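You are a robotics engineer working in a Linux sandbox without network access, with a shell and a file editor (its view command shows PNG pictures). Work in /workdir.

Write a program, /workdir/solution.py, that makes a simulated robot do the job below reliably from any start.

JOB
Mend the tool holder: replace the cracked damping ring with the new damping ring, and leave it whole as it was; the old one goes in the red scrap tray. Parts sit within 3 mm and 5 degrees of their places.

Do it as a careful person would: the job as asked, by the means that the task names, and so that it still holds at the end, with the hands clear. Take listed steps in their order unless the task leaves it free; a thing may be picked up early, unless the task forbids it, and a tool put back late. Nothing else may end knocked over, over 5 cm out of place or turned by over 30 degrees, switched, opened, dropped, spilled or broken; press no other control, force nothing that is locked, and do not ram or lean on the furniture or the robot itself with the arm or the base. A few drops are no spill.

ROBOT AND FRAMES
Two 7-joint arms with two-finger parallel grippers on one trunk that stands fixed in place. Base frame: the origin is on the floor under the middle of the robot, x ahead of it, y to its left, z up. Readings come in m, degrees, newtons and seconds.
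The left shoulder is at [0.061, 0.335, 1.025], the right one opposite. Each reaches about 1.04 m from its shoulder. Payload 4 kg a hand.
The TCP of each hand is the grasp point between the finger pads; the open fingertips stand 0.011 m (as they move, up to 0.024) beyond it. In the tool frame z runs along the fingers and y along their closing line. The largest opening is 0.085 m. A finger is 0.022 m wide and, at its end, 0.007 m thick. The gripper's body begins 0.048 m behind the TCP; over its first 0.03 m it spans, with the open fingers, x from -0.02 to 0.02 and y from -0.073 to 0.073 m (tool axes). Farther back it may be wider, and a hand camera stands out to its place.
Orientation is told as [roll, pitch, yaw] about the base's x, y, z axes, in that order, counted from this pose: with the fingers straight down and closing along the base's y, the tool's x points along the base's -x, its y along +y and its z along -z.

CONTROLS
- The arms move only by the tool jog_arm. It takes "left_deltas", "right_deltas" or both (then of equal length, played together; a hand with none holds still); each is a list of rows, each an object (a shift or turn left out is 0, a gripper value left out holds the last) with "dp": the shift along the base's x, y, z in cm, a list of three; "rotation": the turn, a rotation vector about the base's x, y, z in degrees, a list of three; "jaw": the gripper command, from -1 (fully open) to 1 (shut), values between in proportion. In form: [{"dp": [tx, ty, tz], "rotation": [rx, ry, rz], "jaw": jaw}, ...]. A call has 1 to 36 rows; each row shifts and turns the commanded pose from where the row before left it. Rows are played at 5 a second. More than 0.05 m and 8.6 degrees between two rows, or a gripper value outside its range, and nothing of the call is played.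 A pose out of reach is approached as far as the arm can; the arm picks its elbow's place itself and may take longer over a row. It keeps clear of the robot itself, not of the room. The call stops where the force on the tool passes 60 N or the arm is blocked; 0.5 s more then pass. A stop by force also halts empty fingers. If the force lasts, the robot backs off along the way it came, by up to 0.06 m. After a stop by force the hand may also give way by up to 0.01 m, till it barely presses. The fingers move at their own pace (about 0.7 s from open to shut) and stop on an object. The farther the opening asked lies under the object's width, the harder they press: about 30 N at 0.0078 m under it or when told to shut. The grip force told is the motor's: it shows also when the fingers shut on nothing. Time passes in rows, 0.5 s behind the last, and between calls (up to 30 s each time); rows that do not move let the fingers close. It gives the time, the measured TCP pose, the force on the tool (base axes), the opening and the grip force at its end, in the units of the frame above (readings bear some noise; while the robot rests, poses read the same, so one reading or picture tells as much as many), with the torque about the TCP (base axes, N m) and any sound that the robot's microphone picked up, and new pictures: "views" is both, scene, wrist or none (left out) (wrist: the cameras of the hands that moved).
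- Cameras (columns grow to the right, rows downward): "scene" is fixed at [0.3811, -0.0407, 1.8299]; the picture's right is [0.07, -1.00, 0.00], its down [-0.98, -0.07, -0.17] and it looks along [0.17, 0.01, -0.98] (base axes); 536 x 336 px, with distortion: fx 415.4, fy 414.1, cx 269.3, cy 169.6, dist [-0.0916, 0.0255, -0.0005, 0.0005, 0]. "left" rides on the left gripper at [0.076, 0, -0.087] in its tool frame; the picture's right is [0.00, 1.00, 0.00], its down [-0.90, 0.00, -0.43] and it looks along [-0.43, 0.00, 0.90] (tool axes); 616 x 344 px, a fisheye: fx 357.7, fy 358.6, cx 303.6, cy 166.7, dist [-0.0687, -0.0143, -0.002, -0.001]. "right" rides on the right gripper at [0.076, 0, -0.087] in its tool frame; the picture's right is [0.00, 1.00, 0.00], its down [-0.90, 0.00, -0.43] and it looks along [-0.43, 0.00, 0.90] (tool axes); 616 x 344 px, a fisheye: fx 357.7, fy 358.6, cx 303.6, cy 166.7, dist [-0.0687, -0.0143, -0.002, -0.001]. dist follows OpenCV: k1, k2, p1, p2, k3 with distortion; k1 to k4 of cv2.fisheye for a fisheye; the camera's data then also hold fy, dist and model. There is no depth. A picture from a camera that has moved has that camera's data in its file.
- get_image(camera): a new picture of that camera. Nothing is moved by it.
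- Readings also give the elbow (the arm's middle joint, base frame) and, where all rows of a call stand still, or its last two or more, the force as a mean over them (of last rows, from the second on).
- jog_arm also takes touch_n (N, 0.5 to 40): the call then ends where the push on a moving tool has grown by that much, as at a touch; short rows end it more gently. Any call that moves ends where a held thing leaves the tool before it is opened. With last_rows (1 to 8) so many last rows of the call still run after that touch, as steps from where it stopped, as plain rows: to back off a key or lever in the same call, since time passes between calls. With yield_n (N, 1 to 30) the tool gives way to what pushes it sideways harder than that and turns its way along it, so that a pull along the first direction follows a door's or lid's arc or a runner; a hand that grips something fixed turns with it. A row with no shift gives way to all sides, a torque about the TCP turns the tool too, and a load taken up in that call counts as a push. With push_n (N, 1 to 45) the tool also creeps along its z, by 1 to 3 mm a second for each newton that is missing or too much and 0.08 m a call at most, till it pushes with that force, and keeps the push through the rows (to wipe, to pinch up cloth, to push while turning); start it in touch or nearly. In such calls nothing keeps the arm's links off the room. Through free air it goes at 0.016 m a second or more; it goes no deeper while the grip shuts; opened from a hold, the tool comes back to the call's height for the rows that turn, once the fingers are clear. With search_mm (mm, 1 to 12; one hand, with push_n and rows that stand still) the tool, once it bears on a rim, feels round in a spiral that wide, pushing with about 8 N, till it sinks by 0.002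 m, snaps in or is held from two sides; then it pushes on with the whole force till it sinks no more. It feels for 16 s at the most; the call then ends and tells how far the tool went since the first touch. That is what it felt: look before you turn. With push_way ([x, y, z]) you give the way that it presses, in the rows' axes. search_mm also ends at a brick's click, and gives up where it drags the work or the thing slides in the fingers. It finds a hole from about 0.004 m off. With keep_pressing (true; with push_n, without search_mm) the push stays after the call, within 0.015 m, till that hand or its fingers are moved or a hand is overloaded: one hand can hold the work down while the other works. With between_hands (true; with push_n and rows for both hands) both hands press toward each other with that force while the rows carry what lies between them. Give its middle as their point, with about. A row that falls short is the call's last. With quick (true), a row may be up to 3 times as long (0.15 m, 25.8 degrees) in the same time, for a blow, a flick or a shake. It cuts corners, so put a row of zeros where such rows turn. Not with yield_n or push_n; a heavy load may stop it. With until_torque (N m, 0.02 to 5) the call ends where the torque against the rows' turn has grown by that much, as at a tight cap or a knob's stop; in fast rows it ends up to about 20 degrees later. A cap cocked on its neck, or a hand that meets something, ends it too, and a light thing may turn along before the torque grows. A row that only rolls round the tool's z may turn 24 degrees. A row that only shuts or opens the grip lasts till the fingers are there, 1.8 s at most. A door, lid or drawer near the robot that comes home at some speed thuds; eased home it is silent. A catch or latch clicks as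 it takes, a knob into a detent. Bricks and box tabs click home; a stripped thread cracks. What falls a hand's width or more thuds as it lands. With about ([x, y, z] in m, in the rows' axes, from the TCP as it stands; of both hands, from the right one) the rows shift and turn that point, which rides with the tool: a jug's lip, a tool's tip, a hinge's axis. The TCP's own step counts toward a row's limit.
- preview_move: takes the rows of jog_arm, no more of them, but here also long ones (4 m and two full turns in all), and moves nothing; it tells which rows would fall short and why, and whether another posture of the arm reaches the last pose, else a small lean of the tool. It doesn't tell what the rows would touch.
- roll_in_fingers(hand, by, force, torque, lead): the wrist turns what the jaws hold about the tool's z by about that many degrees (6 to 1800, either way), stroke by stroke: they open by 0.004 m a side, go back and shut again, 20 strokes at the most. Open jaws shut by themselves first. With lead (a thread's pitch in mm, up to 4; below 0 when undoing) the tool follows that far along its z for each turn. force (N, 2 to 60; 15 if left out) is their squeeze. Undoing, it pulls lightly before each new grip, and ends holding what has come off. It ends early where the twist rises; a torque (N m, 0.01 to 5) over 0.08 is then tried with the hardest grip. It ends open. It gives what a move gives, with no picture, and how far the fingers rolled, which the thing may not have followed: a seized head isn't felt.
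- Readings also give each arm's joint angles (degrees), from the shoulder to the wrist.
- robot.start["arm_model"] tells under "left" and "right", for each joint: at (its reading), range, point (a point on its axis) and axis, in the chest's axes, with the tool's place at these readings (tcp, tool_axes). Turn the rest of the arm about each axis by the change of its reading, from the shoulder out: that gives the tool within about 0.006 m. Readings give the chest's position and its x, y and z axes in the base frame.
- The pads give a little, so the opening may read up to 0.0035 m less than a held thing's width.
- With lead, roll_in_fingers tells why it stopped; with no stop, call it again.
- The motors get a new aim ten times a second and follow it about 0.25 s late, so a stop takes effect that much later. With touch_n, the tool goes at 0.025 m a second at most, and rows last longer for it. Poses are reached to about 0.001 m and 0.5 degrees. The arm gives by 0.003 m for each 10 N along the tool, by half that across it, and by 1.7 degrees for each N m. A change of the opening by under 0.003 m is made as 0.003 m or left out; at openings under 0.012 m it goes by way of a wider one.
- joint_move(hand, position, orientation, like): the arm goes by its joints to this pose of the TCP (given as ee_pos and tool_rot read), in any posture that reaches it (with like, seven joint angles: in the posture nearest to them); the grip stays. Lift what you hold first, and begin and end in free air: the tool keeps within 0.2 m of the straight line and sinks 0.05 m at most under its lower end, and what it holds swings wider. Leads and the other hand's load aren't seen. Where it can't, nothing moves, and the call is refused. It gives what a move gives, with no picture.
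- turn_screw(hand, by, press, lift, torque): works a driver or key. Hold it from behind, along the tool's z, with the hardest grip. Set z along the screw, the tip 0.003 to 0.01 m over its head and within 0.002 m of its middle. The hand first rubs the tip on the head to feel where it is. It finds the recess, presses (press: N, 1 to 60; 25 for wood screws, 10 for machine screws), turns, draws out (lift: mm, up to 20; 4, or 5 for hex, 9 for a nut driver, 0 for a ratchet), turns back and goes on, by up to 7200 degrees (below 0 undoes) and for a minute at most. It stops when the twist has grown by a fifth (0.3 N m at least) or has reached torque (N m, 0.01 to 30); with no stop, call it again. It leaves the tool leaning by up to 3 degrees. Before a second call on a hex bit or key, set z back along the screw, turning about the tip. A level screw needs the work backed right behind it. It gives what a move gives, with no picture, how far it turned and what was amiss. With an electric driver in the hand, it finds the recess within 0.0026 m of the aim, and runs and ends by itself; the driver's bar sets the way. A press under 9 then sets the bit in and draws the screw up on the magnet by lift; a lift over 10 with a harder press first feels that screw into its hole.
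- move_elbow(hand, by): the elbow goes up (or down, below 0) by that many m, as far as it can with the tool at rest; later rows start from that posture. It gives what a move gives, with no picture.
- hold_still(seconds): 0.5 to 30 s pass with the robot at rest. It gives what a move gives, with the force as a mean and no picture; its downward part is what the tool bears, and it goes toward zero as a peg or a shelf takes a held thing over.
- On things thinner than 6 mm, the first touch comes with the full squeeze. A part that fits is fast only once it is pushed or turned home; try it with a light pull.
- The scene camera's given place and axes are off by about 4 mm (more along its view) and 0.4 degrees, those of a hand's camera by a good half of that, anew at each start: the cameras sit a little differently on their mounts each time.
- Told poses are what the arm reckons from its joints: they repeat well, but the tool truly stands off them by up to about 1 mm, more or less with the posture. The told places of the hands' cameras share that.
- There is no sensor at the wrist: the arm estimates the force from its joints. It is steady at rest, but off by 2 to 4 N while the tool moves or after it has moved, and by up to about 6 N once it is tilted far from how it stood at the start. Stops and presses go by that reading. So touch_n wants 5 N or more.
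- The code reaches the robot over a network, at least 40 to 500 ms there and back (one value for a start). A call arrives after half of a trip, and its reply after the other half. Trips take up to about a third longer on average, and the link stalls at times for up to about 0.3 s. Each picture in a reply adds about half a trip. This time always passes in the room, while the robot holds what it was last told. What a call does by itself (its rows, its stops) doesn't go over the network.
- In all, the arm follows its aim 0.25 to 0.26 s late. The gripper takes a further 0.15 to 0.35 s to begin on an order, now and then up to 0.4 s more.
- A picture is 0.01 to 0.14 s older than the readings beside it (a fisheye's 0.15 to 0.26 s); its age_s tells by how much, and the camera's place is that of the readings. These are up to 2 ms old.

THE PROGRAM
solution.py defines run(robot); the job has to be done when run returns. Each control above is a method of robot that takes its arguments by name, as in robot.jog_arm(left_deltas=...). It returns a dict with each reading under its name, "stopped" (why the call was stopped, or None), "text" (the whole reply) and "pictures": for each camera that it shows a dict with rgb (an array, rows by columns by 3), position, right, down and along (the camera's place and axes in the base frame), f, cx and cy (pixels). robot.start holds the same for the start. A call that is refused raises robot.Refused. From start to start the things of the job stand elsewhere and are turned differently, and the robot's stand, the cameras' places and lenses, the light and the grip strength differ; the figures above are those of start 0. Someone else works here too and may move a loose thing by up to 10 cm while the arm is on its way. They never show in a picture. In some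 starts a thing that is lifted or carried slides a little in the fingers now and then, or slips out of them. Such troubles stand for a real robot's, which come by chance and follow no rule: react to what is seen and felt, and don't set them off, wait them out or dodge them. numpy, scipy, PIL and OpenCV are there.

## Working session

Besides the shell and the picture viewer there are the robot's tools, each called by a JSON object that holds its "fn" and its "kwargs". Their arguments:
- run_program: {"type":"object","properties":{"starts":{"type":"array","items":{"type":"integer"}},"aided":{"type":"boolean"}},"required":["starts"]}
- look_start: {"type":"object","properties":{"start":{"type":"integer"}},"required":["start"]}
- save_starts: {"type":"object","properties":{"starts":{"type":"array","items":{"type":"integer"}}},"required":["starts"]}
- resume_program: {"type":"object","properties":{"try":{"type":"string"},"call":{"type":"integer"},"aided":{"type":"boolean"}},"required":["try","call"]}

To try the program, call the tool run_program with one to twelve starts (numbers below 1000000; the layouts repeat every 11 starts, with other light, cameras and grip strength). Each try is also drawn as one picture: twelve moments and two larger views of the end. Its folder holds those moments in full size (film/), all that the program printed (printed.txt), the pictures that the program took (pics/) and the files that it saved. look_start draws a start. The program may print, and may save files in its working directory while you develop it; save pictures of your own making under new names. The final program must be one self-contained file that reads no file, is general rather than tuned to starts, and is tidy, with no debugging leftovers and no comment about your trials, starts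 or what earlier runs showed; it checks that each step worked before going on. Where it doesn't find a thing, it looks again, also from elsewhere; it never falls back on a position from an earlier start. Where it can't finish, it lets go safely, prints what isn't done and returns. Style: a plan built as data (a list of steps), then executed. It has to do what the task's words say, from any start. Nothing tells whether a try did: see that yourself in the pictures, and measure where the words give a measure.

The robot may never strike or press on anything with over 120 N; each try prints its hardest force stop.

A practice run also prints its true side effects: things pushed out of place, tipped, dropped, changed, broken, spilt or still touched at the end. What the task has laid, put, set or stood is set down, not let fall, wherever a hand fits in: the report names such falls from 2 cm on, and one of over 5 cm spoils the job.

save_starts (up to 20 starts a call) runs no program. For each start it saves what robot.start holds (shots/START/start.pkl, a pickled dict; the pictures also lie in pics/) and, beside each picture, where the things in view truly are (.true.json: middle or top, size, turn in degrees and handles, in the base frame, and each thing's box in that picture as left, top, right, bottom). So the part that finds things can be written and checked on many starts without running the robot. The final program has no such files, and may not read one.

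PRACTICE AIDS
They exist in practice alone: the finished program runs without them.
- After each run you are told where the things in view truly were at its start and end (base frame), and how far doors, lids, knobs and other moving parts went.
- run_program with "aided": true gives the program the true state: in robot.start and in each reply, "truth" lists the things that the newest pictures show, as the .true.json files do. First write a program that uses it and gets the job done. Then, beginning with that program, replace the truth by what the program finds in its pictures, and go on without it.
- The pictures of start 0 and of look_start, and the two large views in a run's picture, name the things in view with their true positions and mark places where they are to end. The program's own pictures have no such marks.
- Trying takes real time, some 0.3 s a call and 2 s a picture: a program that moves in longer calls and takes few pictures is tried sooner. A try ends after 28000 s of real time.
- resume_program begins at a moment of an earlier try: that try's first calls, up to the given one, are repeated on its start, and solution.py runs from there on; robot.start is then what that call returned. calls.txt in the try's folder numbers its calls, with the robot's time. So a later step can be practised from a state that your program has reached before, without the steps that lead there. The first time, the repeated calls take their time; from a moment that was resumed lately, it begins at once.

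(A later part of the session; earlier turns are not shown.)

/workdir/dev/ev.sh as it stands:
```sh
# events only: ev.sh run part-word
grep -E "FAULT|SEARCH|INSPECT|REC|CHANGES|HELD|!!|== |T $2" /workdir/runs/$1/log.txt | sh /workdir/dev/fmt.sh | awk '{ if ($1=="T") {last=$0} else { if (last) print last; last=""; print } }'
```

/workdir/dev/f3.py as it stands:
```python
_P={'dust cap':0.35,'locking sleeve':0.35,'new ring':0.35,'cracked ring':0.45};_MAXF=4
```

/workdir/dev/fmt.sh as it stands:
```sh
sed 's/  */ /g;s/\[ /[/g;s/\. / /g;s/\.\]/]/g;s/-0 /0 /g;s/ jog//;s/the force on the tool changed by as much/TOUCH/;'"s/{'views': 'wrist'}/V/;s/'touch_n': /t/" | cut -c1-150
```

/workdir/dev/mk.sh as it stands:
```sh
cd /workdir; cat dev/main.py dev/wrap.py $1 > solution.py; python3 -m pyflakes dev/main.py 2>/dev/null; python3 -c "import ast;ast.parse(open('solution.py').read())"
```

{"fn": "run_program", "kwargs": {"starts": [2015,2026,2021,2016,2017,2018,2019,2020], "aided": true}}

```text
start 2015: the program ran to its end; ended at 673 s after 366 calls; force stops 0; side effects: none; picture: runs/052_start2015/film.png
truly, at the start (base frame, m): new damping ring middle [0.545, -0.438, 0.857], turned -149.0 degrees; locking sleeve middle [0.431, -0.445, 0.936], turned -135.0 degrees; dust cap middle [0.431, -0.445, 0.964], turned -135.0 degrees; cracked damping ring middle [0.431, -0.445, 0.912], turned -135.0 degrees; scrap tray top [0.484, -0.308, 0.854], turned -135.0 degrees; red scrap tray middle [0.484, -0.308, 0.861], turned -135.0 degrees; face gear middle [0.279, -0.647, 0.857], turned -135.0 degrees
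truly, at the end (base frame, m): new damping ring middle [0.431, -0.445, 0.912], turned -152.0 degrees; locking sleeve middle [0.431, -0.445, 0.936], turned -97.0 degrees; dust cap middle [0.431, -0.445, 0.964], turned -122.0 degrees; cracked damping ring middle [0.484, -0.308, 0.861], turned -137.0 degrees; scrap tray top [0.484, -0.308, 0.854], turned -135.0 degrees; red scrap tray middle [0.484, -0.308, 0.861], turned -135.0 degrees; face gear middle [0.279, -0.647, 0.857], turned -135.0 degrees
truly, parts that move: press ram slides from 0 (shut) to 32 (open) mm: 0 at the start, 0 to 0 on the way, 0 at the end; ball bearing started in its seat slides from 0 (shut) to 6 (open) mm: 0 at the start, 0 to 0 on the way, 0 at the end; press lever turns from 0 (shut) to 140 (open) degrees: -0 at the start, -0 to -0 on the way, -0 at the end; fuse test key slides from 0 (shut) to 2 (open) mm: -0 at the start, -0 to -0 on the way, -0 at the end; armature tester switch turns from -9 (shut) to 9 (open) degrees: -9 at the start, -9 to -9 on the way, -9 at the end; crank gear in the case turns from 0 (shut) to 360 (open) degrees: -0 at the start, -0 to -0 on the way, -0 at the end
89s   the dust cap slipped out; trying again
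368s   the locking sleeve slipped out; trying again
670s The holder is mended and the cracked ring is in the scrap tray.

start 2026: the program ran to its end; ended at 649 s after 351 calls; force stops 0; side effects: none; picture: runs/052_start2026/film.png
truly, at the start (base frame, m): new damping ring middle [0.545, -0.438, 0.857], turned -149.0 degrees; locking sleeve middle [0.431, -0.445, 0.936], turned -135.0 degrees; dust cap middle [0.431, -0.445, 0.964], turned -135.0 degrees; cracked damping ring middle [0.431, -0.445, 0.912], turned -135.0 degrees; scrap tray top [0.484, -0.307, 0.854], turned -135.0 degrees; red scrap tray middle [0.484, -0.307, 0.861], turned -135.0 degrees; face gear middle [0.279, -0.647, 0.857], turned -135.0 degrees
truly, at the end (base frame, m): new damping ring middle [0.432, -0.446, 0.912], turned -149.0 degrees; locking sleeve middle [0.431, -0.446, 0.936], turned -106.0 degrees; dust cap middle [0.431, -0.445, 0.964], turned 116.0 degrees; cracked damping ring middle [0.483, -0.308, 0.861], turned -138.0 degrees; scrap tray top [0.484, -0.307, 0.854], turned -135.0 degrees; red scrap tray middle [0.484, -0.307, 0.861], turned -135.0 degrees; face gear middle [0.279, -0.647, 0.857], turned -135.0 degrees
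truly, parts that move: press ram slides from 0 (shut) to 32 (open) mm: 0 at the start, 0 to 0 on the way, 0 at the end; ball bearing started in its seat slides from 0 (shut) to 6 (open) mm: 0 at the start, 0 to 0 on the way, 0 at the end; press lever turns from 0 (shut) to 140 (open) degrees: -0 at the start, -0 to -0 on the way, -0 at the end; fuse test key slides from 0 (shut) to 2 (open) mm: -0 at the start, -0 to -0 on the way, -0 at the end; armature tester switch turns from -9 (shut) to 9 (open) degrees: -9 at the start, -9 to -9 on the way, -9 at the end
91s   the dust cap slipped out; trying again
369s   the locking sleeve slipped out; trying again
425s   the locking sleeve slipped out; trying again
647s The holder is mended and the cracked ring is in the scrap tray.

start 2021: the program ran to its end; ended at 729 s after 413 calls; force stops 0; side effects: none; picture: runs/052_start2021/film.png
truly, at the start (base frame, m): new damping ring middle [0.434, -0.528, 0.857], turned -119.0 degrees; locking sleeve middle [0.537, -0.481, 0.936], turned -135.0 degrees; dust cap middle [0.537, -0.481, 0.964], turned -135.0 degrees; cracked damping ring middle [0.537, -0.481, 0.912], turned -135.0 degrees; scrap tray top [0.591, -0.343, 0.854], turned -135.0 degrees; face gear middle [0.386, -0.682, 0.857], turned -135.0 degrees; red scrap tray middle [0.591, -0.343, 0.861], turned -135.0 degrees; ball bearing started in its seat middle [0.442, -0.795, 0.872], slid to 0.0 (shut 0.0, open 0.006); scorched armature middle [0.191, -0.757, 0.871], turned -135.0 degrees; motor end shield middle [0.442, -0.795, 0.86], turned -135.0 degrees; new armature middle [0.244, -0.81, 0.871], turned -135.0 degrees; press ram middle [0.615, -0.855, 1.042], slid to 0.0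 (shut 0.0, open 0.032)
truly, at the end (base frame, m): new damping ring middle [0.537, -0.48, 0.912], turned -119.0 degrees; locking sleeve middle [0.537, -0.48, 0.936], turned 27.0 degrees; dust cap middle [0.537, -0.481, 0.964], turned -6.0 degrees; cracked damping ring middle [0.59, -0.343, 0.861], turned -140.0 degrees; scrap tray top [0.591, -0.343, 0.854], turned -135.0 degrees; red scrap tray middle [0.591, -0.343, 0.861], turned -135.0 degrees; face gear middle [0.386, -0.682, 0.857], turned -135.0 degrees
truly, parts that move: ball bearing started in its seat slides from 0 (shut) to 6 (open) mm: 0 at the start, 0 to 0 on the way, 0 at the end; press ram slides from 0 (shut) to 32 (open) mm: 0 at the start, 0 to 0 on the way, 0 at the end; crank gear in the case turns from 0 (shut) to 360 (open) degrees: -0 at the start, -0 to -0 on the way, -0 at the end; hammer armature turns from 0 (shut) to 360 (open) degrees: -0 at the start, -0 to -0 on the way, -0 at the end; fuse test key slides from 0 (shut) to 2 (open) mm: -0 at the start, -0 to -0 on the way, -0 at the end
86s   the dust cap slipped out; trying again
248s   the dust cap has moved; trying again
414s   the locking sleeve slipped out; trying again
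727s The holder is mended and the cracked ring is in the scrap tray.

start 2016: the program ran to its end; ended at 433 s after 261 calls; force stops 0; side effects: none; picture: runs/052_start2016/film.png
truly, at the start (base frame, m): new damping ring middle [0.562, 0.015, 0.857], turned 50.0 degrees; locking sleeve middle [0.62, 0.14, 0.936], turned -90.0 degrees; dust cap middle [0.62, 0.14, 0.964], turned -90.0 degrees; scrap tray top [0.56, 0.275, 0.854], turned -90.0 degrees; red scrap tray middle [0.56, 0.275, 0.861], turned -90.0 degrees
truly, at the end (base frame, m): new damping ring middle [0.62, 0.14, 0.912], turned 52.0 degrees; locking sleeve middle [0.62, 0.14, 0.936], turned 164.0 degrees; dust cap middle [0.62, 0.14, 0.964], turned -91.0 degrees; cracked damping ring middle [0.56, 0.274, 0.861], turned -92.0 degrees; scrap tray top [0.56, 0.275, 0.854], turned -90.0 degrees; red scrap tray middle [0.56, 0.275, 0.861], turned -90.0 degrees
truly, parts that move: ball bearing started in its seat slides from 0 (shut) to 6 (open) mm: 0 at the start, 0 to 0 on the way, 0 at the end; press ram slides from 0 (shut) to 32 (open) mm: 0 at the start, 0 to 0 on the way, 0 at the end; crank gear in the case turns from 0 (shut) to 360 (open) degrees: -0 at the start, -0 to -0 on the way, -0 at the end; fuse test key slides from 0 (shut) to 2 (open) mm: -0 at the start, -0 to -0 on the way, -0 at the end; press lever turns from 0 (shut) to 140 (open) degrees: -0 at the start, -0 to -0 on the way, -0 at the end; armature tester switch turns from -9 (shut) to 9 (open) degrees: -9 at the start, -9 to -9 on the way, -9 at the end
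124s   the locking sleeve slipped out; trying again
431s The holder is mended and the cracked ring is in the scrap tray.

start 2017: the program ran to its end; ended at 475 s after 258 calls; force stops 0; side effects: none; picture: runs/052_start2017/film.png
truly, at the start (base frame, m): new damping ring middle [0.492, -0.173, 0.857], turned -20.0 degrees; locking sleeve middle [0.57, -0.06, 0.936], turned -90.0 degrees; dust cap middle [0.57, -0.06, 0.964], turned -90.0 degrees; scrap tray top [0.51, 0.075, 0.854], turned -90.0 degrees; face gear middle [0.605, -0.31, 0.857], turned -90.0 degrees; red scrap tray middle [0.51, 0.075, 0.861], turned -90.0 degrees; scorched armature middle [0.52, -0.5, 0.871], turned -90.0 degrees; grease brush middle [0.445, -0.52, 0.858], turned -90.0 degrees; new armature middle [0.595, -0.5, 0.871], turned -90.0 degrees; ball bearing started in its seat middle [0.725, -0.35, 0.872], slid to 0.0 (shut 0.0, open 0.006); motor end shield middle [0.725, -0.35, 0.86], turned -90.0 degrees
truly, at the end (base frame, m): new damping ring middle [0.57, -0.06, 0.912], turned 28.0 degrees; locking sleeve middle [0.569, -0.06, 0.936], turned 86.0 degrees; dust cap middle [0.57, -0.06, 0.964], turned -90.0 degrees; cracked damping ring middle [0.509, 0.075, 0.86], turned -93.0 degrees; scrap tray top [0.51, 0.075, 0.854], turned -90.0 degrees; red scrap tray middle [0.51, 0.075, 0.861], turned -90.0 degrees; face gear middle [0.605, -0.31, 0.857], turned -90.0 degrees
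truly, parts that move: ball bearing started in its seat slides from 0 (shut) to 6 (open) mm: 0 at the start, 0 to 0 on the way, 0 at the end; press ram slides from 0 (shut) to 32 (open) mm: 0 at the start, 0 to 0 on the way, 0 at the end; fuse test key slides from 0 (shut) to 2 (open) mm: -0 at the start, -0 to -0 on the way, -0 at the end; press lever turns from 0 (shut) to 140 (open) degrees: -0 at the start, -0 to -0 on the way, -0 at the end; armature tester switch turns from -9 (shut) to 9 (open) degrees: -9 at the start, -9 to -9 on the way, -9 at the end
137s   the locking sleeve slipped out; trying again
276s   the fingers missed the new ring; trying again
473s The holder is mended and the cracked ring is in the scrap tray.

start 2018: the program ran to its end; ended at 573 s after 335 calls; force stops 0; side effects: none; picture: runs/052_start2018/film.png
truly, at the start (base frame, m): new damping ring middle [0.555, -0.215, 0.857], turned -128.0 degrees; locking sleeve middle [0.62, -0.06, 0.936], turned -90.0 degrees; dust cap middle [0.62, -0.06, 0.964], turned -90.0 degrees; cracked damping ring middle [0.62, -0.06, 0.912], turned -90.0 degrees; scrap tray top [0.56, 0.075, 0.854], turned -90.0 degrees; red scrap tray middle [0.56, 0.075, 0.861], turned -90.0 degrees
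truly, at the end (base frame, m): new damping ring middle [0.62, -0.06, 0.912], turned -158.0 degrees; locking sleeve middle [0.62, -0.06, 0.936], turned 163.0 degrees; dust cap middle [0.62, -0.06, 0.964], turned -87.0 degrees; cracked damping ring middle [0.558, 0.076, 0.861], turned -96.0 degrees; scrap tray top [0.56, 0.075, 0.854], turned -90.0 degrees; red scrap tray middle [0.56, 0.075, 0.861], turned -90.0 degrees; face gear middle [0.655, -0.31, 0.857], turned -90.0 degrees
truly, parts that move: ball bearing started in its seat slides from 0 (shut) to 6 (open) mm: 0 at the start, 0 to 0 on the way, 0 at the end; press ram slides from 0 (shut) to 32 (open) mm: 0 at the start, 0 to 0 on the way, 0 at the end; press lever turns from 0 (shut) to 140 (open) degrees: -0 at the start, -0 to -0 on the way, -0 at the end; fuse test key slides from 0 (shut) to 2 (open) mm: -0 at the start, -0 to -0 on the way, -0 at the end; armature tester switch turns from -9 (shut) to 9 (open) degrees: -9 at the start, -9 to -9 on the way, -9 at the end
132s   the locking sleeve slipped out; trying again
394s   the new ring slipped out; trying again
571s The holder is mended and the cracked ring is in the scrap tray.

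start 2019: the program ran to its end; ended at 723 s after 377 calls; force stops 0; side effects: none; picture: runs/052_start2019/film.png
truly, at the start (base frame, m): new damping ring middle [0.658, 0.04, 0.857], turned 140.0 degrees; locking sleeve middle [0.67, 0.14, 0.936], turned -90.0 degrees; dust cap middle [0.67, 0.14, 0.964], turned -90.0 degrees; cracked damping ring middle [0.67, 0.14, 0.912], turned -90.0 degrees; scrap tray top [0.61, 0.275, 0.854], turned -90.0 degrees; red scrap tray middle [0.61, 0.275, 0.861], turned -90.0 degrees; grease brush middle [0.545, -0.32, 0.858], turned -90.0 degrees; face gear middle [0.705, -0.11, 0.857], turned -90.0 degrees; scorched armature middle [0.62, -0.3, 0.871], turned -90.0 degrees
truly, at the end (base frame, m): new damping ring middle [0.67, 0.14, 0.912], turned -163.0 degrees; locking sleeve middle [0.67, 0.14, 0.936], turned 62.0 degrees; dust cap middle [0.67, 0.14, 0.964], turned 105.0 degrees; cracked damping ring middle [0.608, 0.274, 0.861], turned -131.0 degrees; scrap tray top [0.61, 0.275, 0.854], turned -90.0 degrees; red scrap tray middle [0.61, 0.275, 0.861], turned -90.0 degrees
truly, parts that move: ball bearing started in its seat slides from 0 (shut) to 6 (open) mm: 0 at the start, 0 to 0 on the way, 0 at the end; press ram slides from 0 (shut) to 32 (open) mm: 0 at the start, 0 to 0 on the way, 0 at the end; fuse test key slides from 0 (shut) to 2 (open) mm: -0 at the start, -0 to -0 on the way, -0 at the end; crank gear in the case turns from 0 (shut) to 360 (open) degrees: -0 at the start, -0 to -0 on the way, -0 at the end
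96s   the dust cap slipped out; trying again
427s   the locking sleeve slipped out; trying again
720s The holder is mended and the cracked ring is in the scrap tray.

start 2020: the program ran to its end; ended at 732 s after 376 calls; force stops 0; side effects: none; picture: runs/052_start2020/film.png
truly, at the start (base frame, m): new damping ring middle [0.589, -0.018, 0.857], turned 131.0 degrees; locking sleeve middle [0.62, 0.09, 0.936], turned -90.0 degrees; dust cap middle [0.62, 0.09, 0.964], turned -90.0 degrees; cracked damping ring middle [0.62, 0.09, 0.912], turned -90.0 degrees; scrap tray top [0.56, 0.225, 0.854], turned -90.0 degrees; face gear middle [0.655, -0.16, 0.857], turned -90.0 degrees; red scrap tray middle [0.56, 0.225, 0.861], turned -90.0 degrees
truly, at the end (base frame, m): new damping ring middle [0.62, 0.09, 0.912], turned 165.0 degrees; locking sleeve middle [0.62, 0.09, 0.936], turned -140.0 degrees; dust cap middle [0.62, 0.09, 0.964], turned -174.0 degrees; cracked damping ring middle [0.561, 0.226, 0.861], turned -89.0 degrees; scrap tray top [0.56, 0.225, 0.854], turned -90.0 degrees; red scrap tray middle [0.56, 0.225, 0.861], turned -90.0 degrees; grease brush middle [0.495, -0.37, 0.858], turned -90.0 degrees
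truly, parts that move: ball bearing started in its seat slides from 0 (shut) to 6 (open) mm: 0 at the start, 0 to 0 on the way, 0 at the end; press ram slides from 0 (shut) to 32 (open) mm: 0 at the start, 0 to 0 on the way, 0 at the end; crank gear in the case turns from 0 (shut) to 360 (open) degrees: -0 at the start, -0 to -0 on the way, -0 at the end; hammer armature turns from 0 (shut) to 360 (open) degrees: -0 at the start, -0 to -0 on the way, -0 at the end; fuse test key slides from 0 (shut) to 2 (open) mm: -0 at the start, -0 to -0 on the way, -0 at the end
90s   the dust cap slipped out; trying again
164s   the dust cap slipped out; trying again
222s   the locking sleeve slipped out; trying again
283s   the locking sleeve slipped out; trying again
730s The holder is mended and the cracked ring is in the scrap tray.
```

```bash
cd /workdir && cp dev/main.py dev/main_v052.py; sh dev/mk.sh dev/f3.py
```

```text
(no output)
```

{"fn": "run_program", "kwargs": {"starts": [2030,2031,2032,2033,2034,2035,2036,2037,2038,2039], "aided": true}}

```text
start 2030: the program ran to its end; ended at 788 s after 230 calls; force stops 0; side effects: none; picture: runs/053_start2030/film.png
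truly, at the start (base frame, m): new damping ring middle [0.658, 0.04, 0.857], turned 140.0 degrees; locking sleeve middle [0.67, 0.14, 0.936], turned -90.0 degrees; dust cap middle [0.67, 0.14, 0.964], turned -90.0 degrees; cracked damping ring middle [0.67, 0.14, 0.912], turned -90.0 degrees; scrap tray top [0.61, 0.275, 0.854], turned -90.0 degrees; grease brush middle [0.545, -0.32, 0.858], turned -90.0 degrees; scorched armature middle [0.62, -0.3, 0.871], turned -90.0 degrees; face gear middle [0.705, -0.11, 0.857], turned -90.0 degrees; new armature middle [0.695, -0.3, 0.871], turned -90.0 degrees
truly, at the end (base frame, m): new damping ring middle [0.658, 0.04, 0.857], turned 140.0 degrees; locking sleeve middle [0.67, 0.14, 0.936], turned -90.0 degrees; dust cap middle [0.169, -0.049, 0.066], turned -178.0 degrees; cracked damping ring middle [0.67, 0.14, 0.912], turned -90.0 degrees; scrap tray top [0.61, 0.275, 0.854], turned -90.0 degrees; face gear middle [0.705, -0.11, 0.857], turned -90.0 degrees; ball bearing started in its seat middle [0.825, -0.15, 0.872], slid to 0.0 (shut 0.0, open 0.006); motor end shield middle [0.825, -0.15, 0.86], turned -90.0 degrees; scorched armature middle [0.62, -0.3, 0.871], turned -90.0 degrees; new armature middle [0.695, -0.3, 0.871], turned -90.0 degrees; grease brush middle [0.545, -0.32, 0.858], turned -90.0 degrees; press ram middle [0.99, -0.07, 1.042], slid to 0.0 (shut 0.0, open 0.032); fuse test key middle [0.821, -0.356, 0.88], slid to -0.0 (shut 0.0, open 0.002); red scrap tray middle [0.61, 0.275, 0.861], turned -90.0 degrees; armature tester switch middle [0.929, -0.344, 0.885], turned to -9.0 degrees (shut -9.0, open 9.0)
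truly, parts that move: ball bearing started in its seat slides from 0 (shut) to 6 (open) mm: 0 at the start, 0 to 0 on the way, 0 at the end; press ram slides from 0 (shut) to 32 (open) mm: 0 at the start, 0 to 0 on the way, 0 at the end; crank gear in the case turns from 0 (shut) to 360 (open) degrees: -0 at the start, -0 to -0 on the way, -0 at the end; fuse test key slides from 0 (shut) to 2 (open) mm: -0 at the start, -0 to -0 on the way, -0 at the end; armature tester switch turns from -9 (shut) to 9 (open) degrees: -9 at the start, -9 to -9 on the way, -9 at the end
84s   the dust cap slipped out; trying again
146s   the dust cap slipped out; trying again
217s   the dust cap slipped out; trying again
774s Stopped: the dust cap is nowhere to be seen. Not done: take off the dust cap; take off the locking sleeve; put the cracked ring in the scrap tray; fit the new ring; fit the locking sleeve; fit the dust cap; press the dust cap home; see that the cracked ring is still in the tray.

start 2031: the program ran to its end; ended at 608 s after 295 calls; force stops 0; side effects: none; picture: runs/053_start2031/film.png
truly, at the start (base frame, m): new damping ring middle [0.589, -0.018, 0.857], turned 131.0 degrees; locking sleeve middle [0.62, 0.09, 0.936], turned -90.0 degrees; dust cap middle [0.62, 0.09, 0.964], turned -90.0 degrees; cracked damping ring middle [0.62, 0.09, 0.912], turned -90.0 degrees; scrap tray top [0.56, 0.225, 0.854], turned -90.0 degrees; red scrap tray middle [0.56, 0.225, 0.861], turned -90.0 degrees; face gear middle [0.655, -0.16, 0.857], turned -90.0 degrees
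truly, at the end (base frame, m): new damping ring middle [0.62, 0.09, 0.912], turned 161.0 degrees; locking sleeve middle [0.62, 0.09, 0.936], turned -13.0 degrees; dust cap middle [0.62, 0.09, 0.964], turned -72.0 degrees; cracked damping ring middle [0.56, 0.226, 0.861], turned -109.0 degrees; scrap tray top [0.56, 0.225, 0.854], turned -90.0 degrees; red scrap tray middle [0.56, 0.225, 0.861], turned -90.0 degrees; grease brush middle [0.495, -0.37, 0.858], turned -90.0 degrees
truly, parts that move: ball bearing started in its seat slides from 0 (shut) to 6 (open) mm: 0 at the start, 0 to 0 on the way, 0 at the end; press ram slides from 0 (shut) to 32 (open) mm: 0 at the start, 0 to 0 on the way, 0 at the end; crank gear in the case turns from 0 (shut) to 360 (open) degrees: -0 at the start, -0 to -0 on the way, -0 at the end; fuse test key slides from 0 (shut) to 2 (open) mm: -0 at the start, -0 to -0 on the way, -0 at the end
88s   the dust cap slipped out; trying again
193s   the locking sleeve slipped out; trying again
257s   the locking sleeve slipped out; trying again
605s The holder is mended and the cracked ring is in the scrap tray.

start 2032: the program ran to its end; ended at 641 s after 320 calls; force stops 0; side effects: none; picture: runs/053_start2032/film.png
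truly, at the start (base frame, m): new damping ring middle [0.434, -0.528, 0.857], turned -119.0 degrees; locking sleeve middle [0.537, -0.481, 0.936], turned -135.0 degrees; dust cap middle [0.537, -0.481, 0.964], turned -135.0 degrees; cracked damping ring middle [0.537, -0.481, 0.912], turned -135.0 degrees; scrap tray top [0.591, -0.343, 0.854], turned -135.0 degrees; red scrap tray middle [0.591, -0.343, 0.861], turned -135.0 degrees; face gear middle [0.386, -0.682, 0.857], turned -135.0 degrees
truly, at the end (base frame, m): new damping ring middle [0.538, -0.481, 0.912], turned -73.0 degrees; locking sleeve middle [0.537, -0.481, 0.936], turned -134.0 degrees; dust cap middle [0.537, -0.481, 0.964], turned 32.0 degrees; cracked damping ring middle [0.59, -0.343, 0.861], turned -139.0 degrees; scrap tray top [0.591, -0.343, 0.854], turned -135.0 degrees; red scrap tray middle [0.591, -0.343, 0.861], turned -135.0 degrees; face gear middle [0.386, -0.682, 0.857], turned -135.0 degrees
truly, parts that move: ball bearing started in its seat slides from 0 (shut) to 6 (open) mm: 0 at the start, 0 to 0 on the way, 0 at the end; press ram slides from 0 (shut) to 32 (open) mm: 0 at the start, 0 to 0 on the way, 0 at the end; fuse test key slides from 0 (shut) to 2 (open) mm: -0 at the start, -0 to -0 on the way, -0 at the end; armature tester switch turns from -9 (shut) to 9 (open) degrees: -9 at the start, -9 to -9 on the way, -9 at the end; press lever turns from 0 (shut) to 140 (open) degrees: -0 at the start, -0 to -0 on the way, -0 at the end; crank gear in the case turns from 0 (shut) to 360 (open) degrees: -0 at the start, -0 to -0 on the way, -0 at the end
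92s   the dust cap slipped out; trying again
162s   the dust cap slipped out; trying again
222s   the dust cap slipped out; trying again
638s The holder is mended and the cracked ring is in the scrap tray.

start 2033: the program ran to its end; ended at 562 s after 302 calls; force stops 0; side effects: none; picture: runs/053_start2033/film.png
truly, at the start (base frame, m): new damping ring middle [0.611, -0.006, 0.857], turned -88.0 degrees; locking sleeve middle [0.62, 0.09, 0.936], turned -90.0 degrees; dust cap middle [0.62, 0.09, 0.964], turned -90.0 degrees; cracked damping ring middle [0.62, 0.09, 0.912], turned -90.0 degrees; scrap tray top [0.56, 0.225, 0.854], turned -90.0 degrees; red scrap tray middle [0.56, 0.225, 0.861], turned -90.0 degrees; grease brush middle [0.495, -0.37, 0.858], turned -90.0 degrees; scorched armature middle [0.57, -0.35, 0.871], turned -90.0 degrees; face gear middle [0.655, -0.16, 0.857], turned -90.0 degrees
truly, at the end (base frame, m): new damping ring middle [0.62, 0.09, 0.912], turned -37.0 degrees; locking sleeve middle [0.62, 0.09, 0.936], turned -90.0 degrees; dust cap middle [0.62, 0.09, 0.964], turned -83.0 degrees; cracked damping ring middle [0.559, 0.225, 0.861], turned -89.0 degrees; scrap tray top [0.56, 0.225, 0.854], turned -90.0 degrees; red scrap tray middle [0.56, 0.225, 0.861], turned -90.0 degrees; grease brush middle [0.495, -0.37, 0.858], turned -90.0 degrees
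truly, parts that move: ball bearing started in its seat slides from 0 (shut) to 6 (open) mm: 0 at the start, 0 to 0 on the way, 0 at the end; press ram slides from 0 (shut) to 32 (open) mm: 0 at the start, 0 to 0 on the way, 0 at the end; crank gear in the case turns from 0 (shut) to 360 (open) degrees: -0 at the start, -0 to -0 on the way, -0 at the end; hammer armature turns from 0 (shut) to 360 (open) degrees: -0 at the start, -0 to -0 on the way, -0 at the end; fuse test key slides from 0 (shut) to 2 (open) mm: -0 at the start, -0 to -0 on the way, -0 at the end
84s   the dust cap slipped out; trying again
143s   the dust cap slipped out; trying again
212s   the dust cap slipped out; trying again
355s   the new ring slipped out; trying again
559s The holder is mended and the cracked ring is in the scrap tray.

start 2034: the program ran to its end; ended at 566 s after 276 calls; force stops 0; side effects: none; picture: runs/053_start2034/film.png
truly, at the start (base frame, m): new damping ring middle [0.485, -0.112, 0.857], turned -103.0 degrees; locking sleeve middle [0.62, 0.04, 0.936], turned -90.0 degrees; dust cap middle [0.62, 0.04, 0.964], turned -90.0 degrees; cracked damping ring middle [0.62, 0.04, 0.912], turned -90.0 degrees; scrap tray top [0.56, 0.175, 0.854], turned -90.0 degrees; red scrap tray middle [0.56, 0.175, 0.861], turned -90.0 degrees
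truly, at the end (base frame, m): new damping ring middle [0.62, 0.04, 0.912], turned -120.0 degrees; locking sleeve middle [0.62, 0.04, 0.936], turned -90.0 degrees; dust cap middle [0.62, 0.04, 0.964], turned -151.0 degrees; cracked damping ring middle [0.56, 0.175, 0.861], turned -86.0 degrees; scrap tray top [0.56, 0.175, 0.854], turned -90.0 degrees; red scrap tray middle [0.56, 0.175, 0.861], turned -90.0 degrees; grease brush middle [0.495, -0.42, 0.858], turned -90.0 degrees
truly, parts that move: ball bearing started in its seat slides from 0 (shut) to 6 (open) mm: 0 at the start, 0 to 0 on the way, 0 at the end; press ram slides from 0 (shut) to 32 (open) mm: 0 at the start, 0 to 0 on the way, 0 at the end; crank gear in the case turns from 0 (shut) to 360 (open) degrees: -0 at the start, -0 to -0 on the way, -0 at the end
92s   the dust cap slipped out; trying again
152s   the locking sleeve slipped out; trying again
204s   the locking sleeve slipped out; trying again
268s   the locking sleeve slipped out; trying again
564s The holder is mended and the cracked ring is in the scrap tray.

start 2035: the program ran to its end; ended at 521 s after 270 calls; force stops 0; side effects: none; picture: runs/053_start2035/film.png
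truly, at the start (base frame, m): new damping ring middle [0.699, -0.165, 0.857], turned 135.0 degrees; locking sleeve middle [0.62, -0.06, 0.936], turned -90.0 degrees; dust cap middle [0.62, -0.06, 0.964], turned -90.0 degrees; cracked damping ring middle [0.62, -0.06, 0.912], turned -90.0 degrees; scrap tray top [0.56, 0.075, 0.854], turned -90.0 degrees; red scrap tray middle [0.56, 0.075, 0.861], turned -90.0 degrees
truly, at the end (base frame, m): new damping ring middle [0.62, -0.06, 0.912], turned 131.0 degrees; locking sleeve middle [0.62, -0.06, 0.936], turned -91.0 degrees; dust cap middle [0.62, -0.06, 0.964], turned -89.0 degrees; cracked damping ring middle [0.559, 0.078, 0.861], turned -94.0 degrees; scrap tray top [0.56, 0.075, 0.854], turned -90.0 degrees; red scrap tray middle [0.56, 0.075, 0.861], turned -90.0 degrees; face gear middle [0.655, -0.31, 0.857], turned -90.0 degrees
truly, parts that move: ball bearing started in its seat slides from 0 (shut) to 6 (open) mm: 0 at the start, 0 to 0 on the way, 0 at the end; press ram slides from 0 (shut) to 32 (open) mm: 0 at the start, 0 to 0 on the way, 0 at the end; fuse test key slides from 0 (shut) to 2 (open) mm: -0 at the start, -0 to -0 on the way, -0 at the end; press lever turns from 0 (shut) to 140 (open) degrees: -0 at the start, -0 to -0 on the way, -0 at the end; armature tester switch turns from -9 (shut) to 9 (open) degrees: -9 at the start, -9 to -9 on the way, -9 at the end
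135s   the locking sleeve slipped out; trying again
190s   the cracked ring stays behind on the spindle; trying again
284s   the new ring slipped out; trying again
320s   the new ring has moved; trying again
518s The holder is mended and the cracked ring is in the scrap tray.

start 2036: the program ran to its end; ended at 596 s after 296 calls; force stops 0; side effects: none; picture: runs/053_start2036/film.png
truly, at the start (base frame, m): new damping ring middle [0.607, 0.001, 0.857], turned -71.0 degrees; locking sleeve middle [0.52, -0.01, 0.936], turned -90.0 degrees; dust cap middle [0.52, -0.01, 0.964], turned -90.0 degrees; cracked damping ring middle [0.52, -0.01, 0.912], turned -90.0 degrees; scrap tray top [0.46, 0.125, 0.854], turned -90.0 degrees; red scrap tray middle [0.46, 0.125, 0.861], turned -90.0 degrees; face gear middle [0.555, -0.26, 0.857], turned -90.0 degrees
truly, at the end (base frame, m): new damping ring middle [0.52, -0.01, 0.912], turned -87.0 degrees; locking sleeve middle [0.52, -0.01, 0.936], turned -87.0 degrees; dust cap middle [0.52, -0.01, 0.964], turned 88.0 degrees; cracked damping ring middle [0.46, 0.124, 0.861], turned -82.0 degrees; scrap tray top [0.46, 0.125, 0.854], turned -90.0 degrees; red scrap tray middle [0.46, 0.125, 0.861], turned -90.0 degrees; face gear middle [0.555, -0.26, 0.857], turned -90.0 degrees
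truly, parts that move: ball bearing started in its seat slides from 0 (shut) to 6 (open) mm: 0 at the start, 0 to 0 on the way, 0 at the end; press ram slides from 0 (shut) to 32 (open) mm: 0 at the start, 0 to 0 on the way, 0 at the end; press lever turns from 0 (shut) to 140 (open) degrees: -0 at the start, -0 to -0 on the way, -0 at the end; fuse test key slides from 0 (shut) to 2 (open) mm: -0 at the start, -0 to -0 on the way, -0 at the end; armature tester switch turns from -9 (shut) to 9 (open) degrees: -9 at the start, -9 to -9 on the way, -9 at the end
88s   the dust cap slipped out; trying again
177s   the dust cap slipped out; trying again
281s   the cracked ring slipped out; trying again
402s   the new ring has moved; trying again
594s The holder is mended and the cracked ring is in the scrap tray.

start 2037: the program ran to its end; ended at 624 s after 170 calls; force stops 1, the hardest at 60 N; side effects: none; picture: runs/053_start2037/film.png
truly, at the start (base frame, m): new damping ring middle [0.545, -0.438, 0.857], turned -149.0 degrees; locking sleeve middle [0.431, -0.445, 0.936], turned -135.0 degrees; dust cap middle [0.431, -0.445, 0.964], turned -135.0 degrees; cracked damping ring middle [0.431, -0.445, 0.912], turned -135.0 degrees; scrap tray top [0.484, -0.307, 0.854], turned -135.0 degrees; red scrap tray middle [0.484, -0.307, 0.861], turned -135.0 degrees
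truly, at the end (base frame, m): new damping ring middle [0.545, -0.438, 0.857], turned -149.0 degrees; locking sleeve middle [0.431, -0.445, 0.936], turned -135.0 degrees; dust cap middle [0.62, -0.816, 0.86], turned 29.0 degrees; cracked damping ring middle [0.431, -0.445, 0.912], turned -135.0 degrees; scrap tray top [0.484, -0.307, 0.854], turned -135.0 degrees; press ram middle [0.509, -0.82, 1.042], slid to 0.0 (shut 0.0, open 0.032); face gear middle [0.279, -0.647, 0.857], turned -135.0 degrees; ball bearing started in its seat middle [0.336, -0.76, 0.872], slid to 0.0 (shut 0.0, open 0.006); motor end shield middle [0.336, -0.76, 0.86], turned -135.0 degrees; red scrap tray middle [0.484, -0.307, 0.861], turned -135.0 degrees; press lever middle [0.522, -0.903, 1.176], turned to -0.0 degrees (shut 0.0, open 140.0); new armature middle [0.138, -0.774, 0.871], turned -135.0 degrees; scorched armature middle [0.085, -0.721, 0.871], turned -135.0 degrees
truly, parts that move: press ram slides from 0 (shut) to 32 (open) mm: 0 at the start, 0 to 0 on the way, 0 at the end; ball bearing started in its seat slides from 0 (shut) to 6 (open) mm: 0 at the start, 0 to 0 on the way, 0 at the end; press lever turns from 0 (shut) to 140 (open) degrees: -0 at the start, -0 to -0 on the way, -0 at the end; armature tester switch turns from -9 (shut) to 9 (open) degrees: -9 at the start, -9 to -9 on the way, -9 at the end; fuse test key slides from 0 (shut) to 2 (open) mm: -0 at the start, -0 to -0 on the way, -0 at the end; crank gear in the case turns from 0 (shut) to 360 (open) degrees: -0 at the start, -0 to -0 on the way, -0 at the end
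84s   the dust cap slipped out; trying again
608s Stopped: the dust cap is nowhere to be seen. Not done: take off the dust cap; take off the locking sleeve; put the cracked ring in the scrap tray; fit the new ring; fit the locking sleeve; fit the dust cap; press the dust cap home; see that the cracked ring is still in the tray.

start 2038: the program ran to its end; ended at 517 s after 276 calls; force stops 0; side effects: none; picture: runs/053_start2038/film.png
truly, at the start (base frame, m): new damping ring middle [0.562, 0.015, 0.857], turned 50.0 degrees; locking sleeve middle [0.62, 0.14, 0.936], turned -90.0 degrees; dust cap middle [0.62, 0.14, 0.964], turned -90.0 degrees; cracked damping ring middle [0.62, 0.14, 0.912], turned -90.0 degrees; scrap tray top [0.56, 0.275, 0.854], turned -90.0 degrees; face gear middle [0.655, -0.11, 0.857], turned -90.0 degrees; scorched armature middle [0.57, -0.3, 0.871], turned -90.0 degrees; grease brush middle [0.495, -0.32, 0.858], turned -90.0 degrees; new armature middle [0.645, -0.3, 0.871], turned -90.0 degrees; ball bearing started in its seat middle [0.775, -0.15, 0.872], slid to 0.0 (shut 0.0, open 0.006); motor end shield middle [0.775, -0.15, 0.86], turned -90.0 degrees; red scrap tray middle [0.56, 0.275, 0.861], turned -90.0 degrees
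truly, at the end (base frame, m): new damping ring middle [0.62, 0.14, 0.912], turned 45.0 degrees; locking sleeve middle [0.62, 0.14, 0.936], turned -91.0 degrees; dust cap middle [0.62, 0.14, 0.964], turned -112.0 degrees; cracked damping ring middle [0.558, 0.275, 0.861], turned -95.0 degrees; scrap tray top [0.56, 0.275, 0.854], turned -90.0 degrees; red scrap tray middle [0.56, 0.275, 0.861], turned -90.0 degrees
truly, parts that move: ball bearing started in its seat slides from 0 (shut) to 6 (open) mm: 0 at the start, 0 to 0 on the way, 0 at the end; press ram slides from 0 (shut) to 32 (open) mm: 0 at the start, 0 to 0 on the way, 0 at the end; crank gear in the case turns from 0 (shut) to 360 (open) degrees: -0 at the start, -0 to -0 on the way, -0 at the end
83s   the dust cap slipped out; trying again
152s   the dust cap slipped out; trying again
247s   the cracked ring stays behind on the spindle; trying again
515s The holder is mended and the cracked ring is in the scrap tray.

start 2039: the program ran to its end; ended at 570 s after 297 calls; force stops 0; side effects: holder ring worn was dropped, not set down; picture: runs/053_start2039/film.png
truly, at the start (base frame, m): new damping ring middle [0.492, -0.173, 0.857], turned -20.0 degrees; locking sleeve middle [0.57, -0.06, 0.936], turned -90.0 degrees; dust cap middle [0.57, -0.06, 0.964], turned -90.0 degrees; cracked damping ring middle [0.57, -0.06, 0.912], turned -90.0 degrees; scrap tray top [0.51, 0.075, 0.854], turned -90.0 degrees; red scrap tray middle [0.51, 0.075, 0.861], turned -90.0 degrees
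truly, at the end (base frame, m): new damping ring middle [0.57, -0.06, 0.912], turned -23.0 degrees; locking sleeve middle [0.57, -0.06, 0.936], turned -93.0 degrees; dust cap middle [0.57, -0.06, 0.964], turned -88.0 degrees; cracked damping ring middle [0.473, 0.059, 0.861], turned -95.0 degrees; scrap tray top [0.51, 0.075, 0.854], turned -90.0 degrees; red scrap tray middle [0.51, 0.075, 0.861], turned -90.0 degrees; face gear middle [0.605, -0.31, 0.857], turned -90.0 degrees
truly, parts that move: ball bearing started in its seat slides from 0 (shut) to 6 (open) mm: 0 at the start, 0 to 0 on the way, 0 at the end; press ram slides from 0 (shut) to 32 (open) mm: 0 at the start, 0 to 0 on the way, 0 at the end; fuse test key slides from 0 (shut) to 2 (open) mm: -0 at the start, -0 to -0 on the way, -0 at the end; armature tester switch turns from -9 (shut) to 9 (open) degrees: -9 at the start, -9 to -9 on the way, -9 at the end
82s   the dust cap slipped out; trying again
222s   the cracked ring slipped out; trying again
281s   the cracked ring slipped out; trying again
425s   the locking sleeve slipped out; trying again
568s The holder is mended and the cracked ring is in the scrap tray.
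```

```bash
cd /workdir && grep -l "slipped\|stays behind" runs/0*/printed.txt | while read f; do d=$(dirname $f); if [ -f $d/log.txt ] && grep -q FAULT $d/log.txt; then :; else echo "$d: $(grep -h 'slipped\|stays' $f | tr '\n' ';')"; fi; done; sh dev/ev.sh 053_start2039 cracked | awk '/== scrap/{p=1} /== fit new/{p=0} p' | head -40; sh dev/ev.sh 053_start2039 locking | awk '/== fit locking/{p=1} /== fit dust/{p=0} p' | head -30
```

```text
runs/020_start1: 187s   the new ring slipped out; trying again;
runs/021_start5: 140s   the cracked ring slipped out; trying again;
runs/028_start2: 122s   the locking sleeve slipped out; trying again;171s   the cracked ring slipped out; trying again;220s   the cracked ring slipped out; trying again;
runs/031_start2:   the cracked ring slipped out; trying again;  the cracked ring slipped out; trying again;
runs/032_start110:   the dust cap slipped out; trying again;
runs/032_start112:   the locking sleeve slipped out; trying again;  the locking sleeve slipped out; trying again;
runs/040_start2014: 122s   the locking sleeve slipped out; trying again;345s   the locking sleeve slipped out; trying again;
runs/040_start2022: 197s   the new ring slipped out; trying again;244s   the new ring slipped out; trying again;
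runs/044_start301:   the locking sleeve slipped out; trying again;
runs/044_start304:   the locking sleeve slipped out; trying again;
runs/044_start310:   the locking sleeve slipped out; trying again;  the dust cap slipped out; trying again;
runs/045_start5405:   the dust cap slipped out; trying again;
runs/045_start5506:   the cracked ring slipped out; trying again;
== scrap cracked ring
 REC cracked ring [2.34, 2.24] [570.4 -60.6 911.5] tilt 0 dir 0 ERR [0.4 -0.6 -0.5] ttilt 0
== take cracked ring
 T cracked damping ring [0.57, -0.06, 0.924] yaw -90.0 tilt 0
!! FAULT cracked ring 10 16
 T cracked damping ring [0.57, -0.06, 0.912] yaw -97.0 tilt 0
!! the cracked ring slipped out; trying again
 SEARCH cracked ring 1 2.41@570,-61,910/1 2.41@570,-61,910/1 2.41@570,-61,910/1 2.41@570,-61,910/1
 SEARCH cracked ring 2 2.24@570,-61,913/0 2.24@570,-61,913/0 2.24@570,-61,913/0 2.24@570,-61,913/0
 INSPECT cracked ring [570.4 -60.6 913.8] tilt 0 dir 0 ERR [0.4 -0.6 1.8] ttilt 0
== take cracked ring
 T cracked damping ring [0.571, -0.061, 0.998] yaw -95.0 tilt 0
!! FAULT cracked ring 4 7
 T cracked damping ring [0.473, 0.059, 0.861] yaw -95.0 tilt 0
!! the cracked ring slipped out; trying again
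 SEARCH cracked ring 1 4.84@473,59,862/1 4.84@473,59,862/1 4.84@473,59,862/1 4.84@473,59,862/1
 SEARCH cracked ring 2 4.53@473,58,862/0 4.53@473,58,862/0 4.53@473,58,862/0 4.53@473,58,862/0
 INSPECT cracked ring [473.3 58.2 862.2] tilt 0 dir 0 ERR [0.3 -0.8 1.2] ttilt 0
== scrap cracked ring
 REC cracked ring [4.75, 4.74] [473.3 58.8 862.2] tilt 0 dir 0 ERR [0.3 -0.2 1.2] ttilt 0
!! The holder is mended and the cracked ring is in the scrap tray.
== fit locking sleeve
 REC locking sleeve [2.0, 1.98] [562.2 -214 869.2] tilt 0 dir 0 ERR [0.2 0 1.2] ttilt 0
== take locking sleeve
 REC locking sleeve [2.76, 2.69] [562.6 -214.1 869.2] tilt 0 dir 0 ERR [0.6 -0.1 1.2] ttilt 0
 T locking sleeve [0.562, -0.215, 0.879] yaw -90.0 tilt 0
!! FAULT locking sleeve 6 9
 T locking sleeve [0.564, -0.217, 0.868] yaw -93.0 tilt 0
!! the locking sleeve slipped out; trying again
 SEARCH locking sleeve 1 2.12@564,-216,870/1 1.99@565,-215,870/4 1.97@564,-215,870/4 1.92@563,-216,869/5
 SEARCH locking sleeve 2 1.54@564,-217,867/1 1.53@564,-217,867/1 1.51@564,-217,867/1 1.50@564,-217,867/1
 INSPECT locking sleeve [564.7 -217.5 869.2] tilt 0 dir 0 ERR [0.7 -0.5 1.2] ttilt 0
== take locking sleeve
 REC locking sleeve [2.69, 2.61] [564.8 -216.6 869.2] tilt 0 dir 0 ERR [0.8 0.4 1.2] ttilt 0
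 T locking sleeve [0.564, -0.217, 1.005] yaw -93.0 tilt 0
 HELD locking sleeve [3.24, 3.24] [-0.1 0 17.7] lean 0 [564.7 -216.8 1006.9] tilt 1 dir 46 ERR [0.7 0.2 1.9] ttilt 0
 T locking sleeve [0.57, -0.061, 1.008] yaw -93.0 tilt 0
 HELD locking sleeve [3.25, 3.25] [-0.1 0 17.5] lean 0 [570.3 -60.6 1009.7] tilt 1 dir 40 ERR [0.3 0.4 1.7] ttilt 0
 T locking sleeve [0.569, -0.061, 0.993] yaw -93.0 tilt 0
 HELD locking sleeve [3.26, 3.26] [-0.2 0 17.4] lean 0 [570.3 -60.9 995.8] tilt 1 dir 18 ERR [0.3 0.1 1.8] ttilt 1
 T locking sleeve [0.57, -0.061, 0.936] yaw -93.0 tilt 0
 REC locking sleeve [2.35, 2.35] [570.4 -60.6 935.8] tilt 0 dir 0 ERR [0.4 -0.6 -0.2] ttilt 0
```

```bash
cd /workdir && sh dev/fmt.sh < runs/053_start2037/log.txt | awk '/FAULT/{p=1} p' | grep -vE "^[0-9 ]+[0-9.]+ \[.*(gf [0-9.]+ *V? *)$" | cut -c1-170 | head -70; sh dev/fmt.sh < runs/053_start2030/log.txt | grep -B6 -A8 FAULT | tail -18
```

```text
!! FAULT dust cap 1 4
 29 71.7 [430.7 -445.6 992.9] [0 0 165] F [-1 0 -0] w 38.8 gf 19.3 the held thing left the tool 
 T dust cap [0.432, -0.446, 0.965] yaw -134.0 tilt 0
 T dust cap [0.432, -0.446, 0.988] yaw -134.0 tilt 0
 HELD dust cap [1.63, 1.63] [2.8 0 23.4] lean 0 [433.4 -446.4 991.4] tilt 2 dir -176 ERR [1.4 -0.4 4.4] ttilt 0
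 T dust cap [0.431, -0.446, 0.995] yaw -134.0 tilt 0
!! FAULT dust cap 1 6
 35 81.6 [473 -562.1 1023 ] [0 0 165] F [0 0 1] w 34.0 gf 0.1 the held thing left the tool 
 T dust cap [0.62, -0.816, 0.86] yaw 29.0 tilt 0
!! the dust cap slipped out; trying again
 SEARCH dust cap 1 -0.01@482,-461,872/90 -0.02@460,-471,906/138 -0.02@454,-478,906/142 -0.02@485,-472,872/90
 42 100.3 joi [300.1 -550.1 1220.1] [0 0 138] F [0 0 -0] w 74.8 gf 0.1 
 CHANGES [[428.7 -496.2]
 [628.7 -816.3]
 [530 -907.5]
 [236 -841.8]
 [207.1 -911.2]]
 SEARCH dust cap 1 0.60@428,-463,929/141 0.38@382,-437,873/82 0.21@429,-463,977/8 0.19@429,-463,939/84
 SEARCH dust cap 2 0.06@432,-446,968/28 0.03@434,-445,977/161 0.02@435,-446,979/166 -0.03@441,-442,990/88
 INSPECT dust cap None
 52 144.2 [636.4 -806.5 1010.9] [1 51 133] F [6 1 -2] w 74.8 gf 0.0 the arm was blocked (hand on something o 
 54 153.9 [494.3 -762.3 1004.7] [-2 36 162] F [3 -2 -2] w 75.6 gf 0.4 the force on the tool passed its limit a 
 SEARCH dust cap 1 0.49@186,-863,872/88 0.32@185,-904,873/39 0.20@193,-911,871/127 0.14@184,-904,871/163
 SEARCH dust cap 1 0.47@184,-901,861/2 0.41@184,-903,867/167 0.37@189,-903,881/126 0.32@185,-902,868/150
 SEARCH dust cap 1 1.02@308,-637,862/1 0.68@317,-626,887/23 0.10@537,-447,881/17 0.06@548,-471,872/90
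 SEARCH dust cap 2 1.16@303,-658,867/178 0.75@302,-663,861/1 0.73@294,-653,873/128 0.70@292,-642,876/104
 INSPECT dust cap None
 SEARCH dust cap 1 0.55@397,-459,880/133 0.14@392,-447,864/175 0.11@394,-456,877/105 0.07@522,-473,871/46
 SEARCH dust cap 1 0.35@476,-414,895/130 0.33@469,-408,883/81 0.30@470,-416,894/90 0.12@468,-407,886/150
 SEARCH dust cap 1 0.76@427,-433,986/6 0.64@426,-433,987/134 0.44@428,-427,998/35 0.30@431,-441,980/162
 SEARCH dust cap 2 0.18@434,-438,958/164 0.09@434,-441,980/159 0.07@433,-447,971/28 0.05@434,-430,987/6
 INSPECT dust cap None
 SEARCH dust cap 1 0.90@422,-454,969/156 0.79@416,-460,979/173 0.69@415,-463,991/144 0.61@415,-459,984/134
 SEARCH dust cap 2 0.41@433,-453,956/20 0.27@428,-456,967/160 0.23@430,-454,962/20 -0.02@435,-459,990/95
 INSPECT dust cap None
 SEARCH dust cap 1 0.67@443,-449,980/6 0.59@443,-449,981/5 0.51@433,-447,972/31 0.49@436,-449,981/159
 SEARCH dust cap 2 0.29@430,-455,968/17 0.26@433,-455,962/158 0.11@429,-458,978/7 0.08@429,-449,972/31
 INSPECT dust cap None
 SEARCH dust cap 1 0.53@448,-435,963/23 0.50@470,-381,878/71 0.37@552,-348,872/90 0.37@558,-342,872/90
 SEARCH dust cap 1 0.38@555,-325,876/90 0.31@557,-331,872/90 0.30@556,-335,872/90 0.14@559,-339,882/160
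 SEARCH dust cap 1 0.65@377,-253,872/91 0.53@552,-297,876/89 0.51@524,-259,872/90 0.49@509,-243,876/90
 SEARCH dust cap 2 0.34@435,-432,966/139 0.19@433,-431,967/14 0.07@431,-446,986/180 -0.25@375,-226,872/90
 INSPECT dust cap None
 SEARCH dust cap 1 0.27@350,-257,872/89 0.17@282,-275,872/91 0.16@344,-269,872/87 0.08@341,-272,876/126
 SEARCH dust cap 1 1.63@278,-618,872/89 0.55@250,-311,872/91 0.36@265,-356,872/90 0.36@265,-356,872/90
 SEARCH dust cap 2 0.77@286,-634,872/90 0.77@269,-635,872/90 0.75@276,-631,872/90 0.74@268,-636,872/91
 INSPECT dust cap None
 SEARCH dust cap 2 0.19@431,-446,955/0 0.14@431,-446,954/180 -0.00@431,-446,988/0 -0.00@431,-446,983/180
 INSPECT dust cap None
 SEARCH dust cap 1 1.82@313,-647,873/91 1.71@312,-642,872/91 1.55@309,-631,872/90 1.35@306,-653,859/1
 SEARCH dust cap 2 1.30@303,-657,865/174 1.29@304,-646,864/177 0.99@301,-664,872/155 0.88@302,-663,863/179
 INSPECT dust cap None
 SEARCH dust cap 2 1.17@279,-646,867/175 1.16@279,-647,867/175 0.80@262,-656,872/89 0.79@264,-656,878/141
 INSPECT dust cap None
 SEARCH dust cap 1 0.17@567,-446,872/90 0.13@548,-467,872/90 0.10@546,-454,872/90 0.10@546,-454,872/90
!! Stopped: the dust cap is nowhere to be seen Not done: take off the dust cap; take off the locking sleeve; put the cracked ring in the scrap tray; f
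!! FAULT dust cap 0 4
 76 203.3 [665.5 134.4 999.8] [0 0 -126] F [0 0 1] w 38.9 gf 16.4 the held thing left the tool 
 77 204.8 [665.5 134.4 999.7] [0 0 -126] F [0 0 1] w 38.9 gf 16.1 
 78 206.6 [665.6 134.3 1019.6] [0 0 -126] F [1 0 0] w 38.9 gf 16.6 
 T dust cap [0.669, 0.138, 0.991] yaw -91.0 tilt 17
 79 207.8 [665.6 134.4 1019.8] [0 0 -126] F [1 0 0] w 38.9 gf 15.8 V 
 HELD dust cap [-0.01, 1.96] [7.8 0 22.3] lean -20 [670.2 140.8 997.5] tilt 20 dir -131 ERR [1.2 2.8 5.5] ttilt 17
 80 210.7 [665.7 134.2 1027.4] [0 0 -126] F [1 0 -0] w 38.9 gf 16.4 
 T dust cap [0.669, 0.138, 0.999] yaw -91.0 tilt 17
!! FAULT dust cap 0 13
 82 213.9 [639.8 218.9 1027.7] [0 -7 -150] F [0 -2 -1] w 34.6 gf 0.0 the held thing left the tool thud, thud 
 T dust cap [0.169, -0.049, 0.066] yaw -178.0 tilt 90
 83 215.4 [639.8 218.9 1027.7] [0 -7 -150] F [0 -2 -1] w 34.6 gf 0.0 
 84 217.0 [639.8 218.9 1027.7] [0 -7 -150] F [0 -2 -1] w 58.0 gf 0.0 
!! the dust cap slipped out; trying again
 85 218.5 [639.8 218.9 1027.7] [0 -7 -150] F [0 -2 -1] w 75.2 gf 0.1 
 86 221.3 [643.8 221.7 1009.3] [0 0 162] F [1 0 0] w 75.2 gf 0.0 
 87 222.4 [643.9 221.7 1009.4] [0 0 162] F [0 0 0] w 75.2 gf 0.0 V 
```

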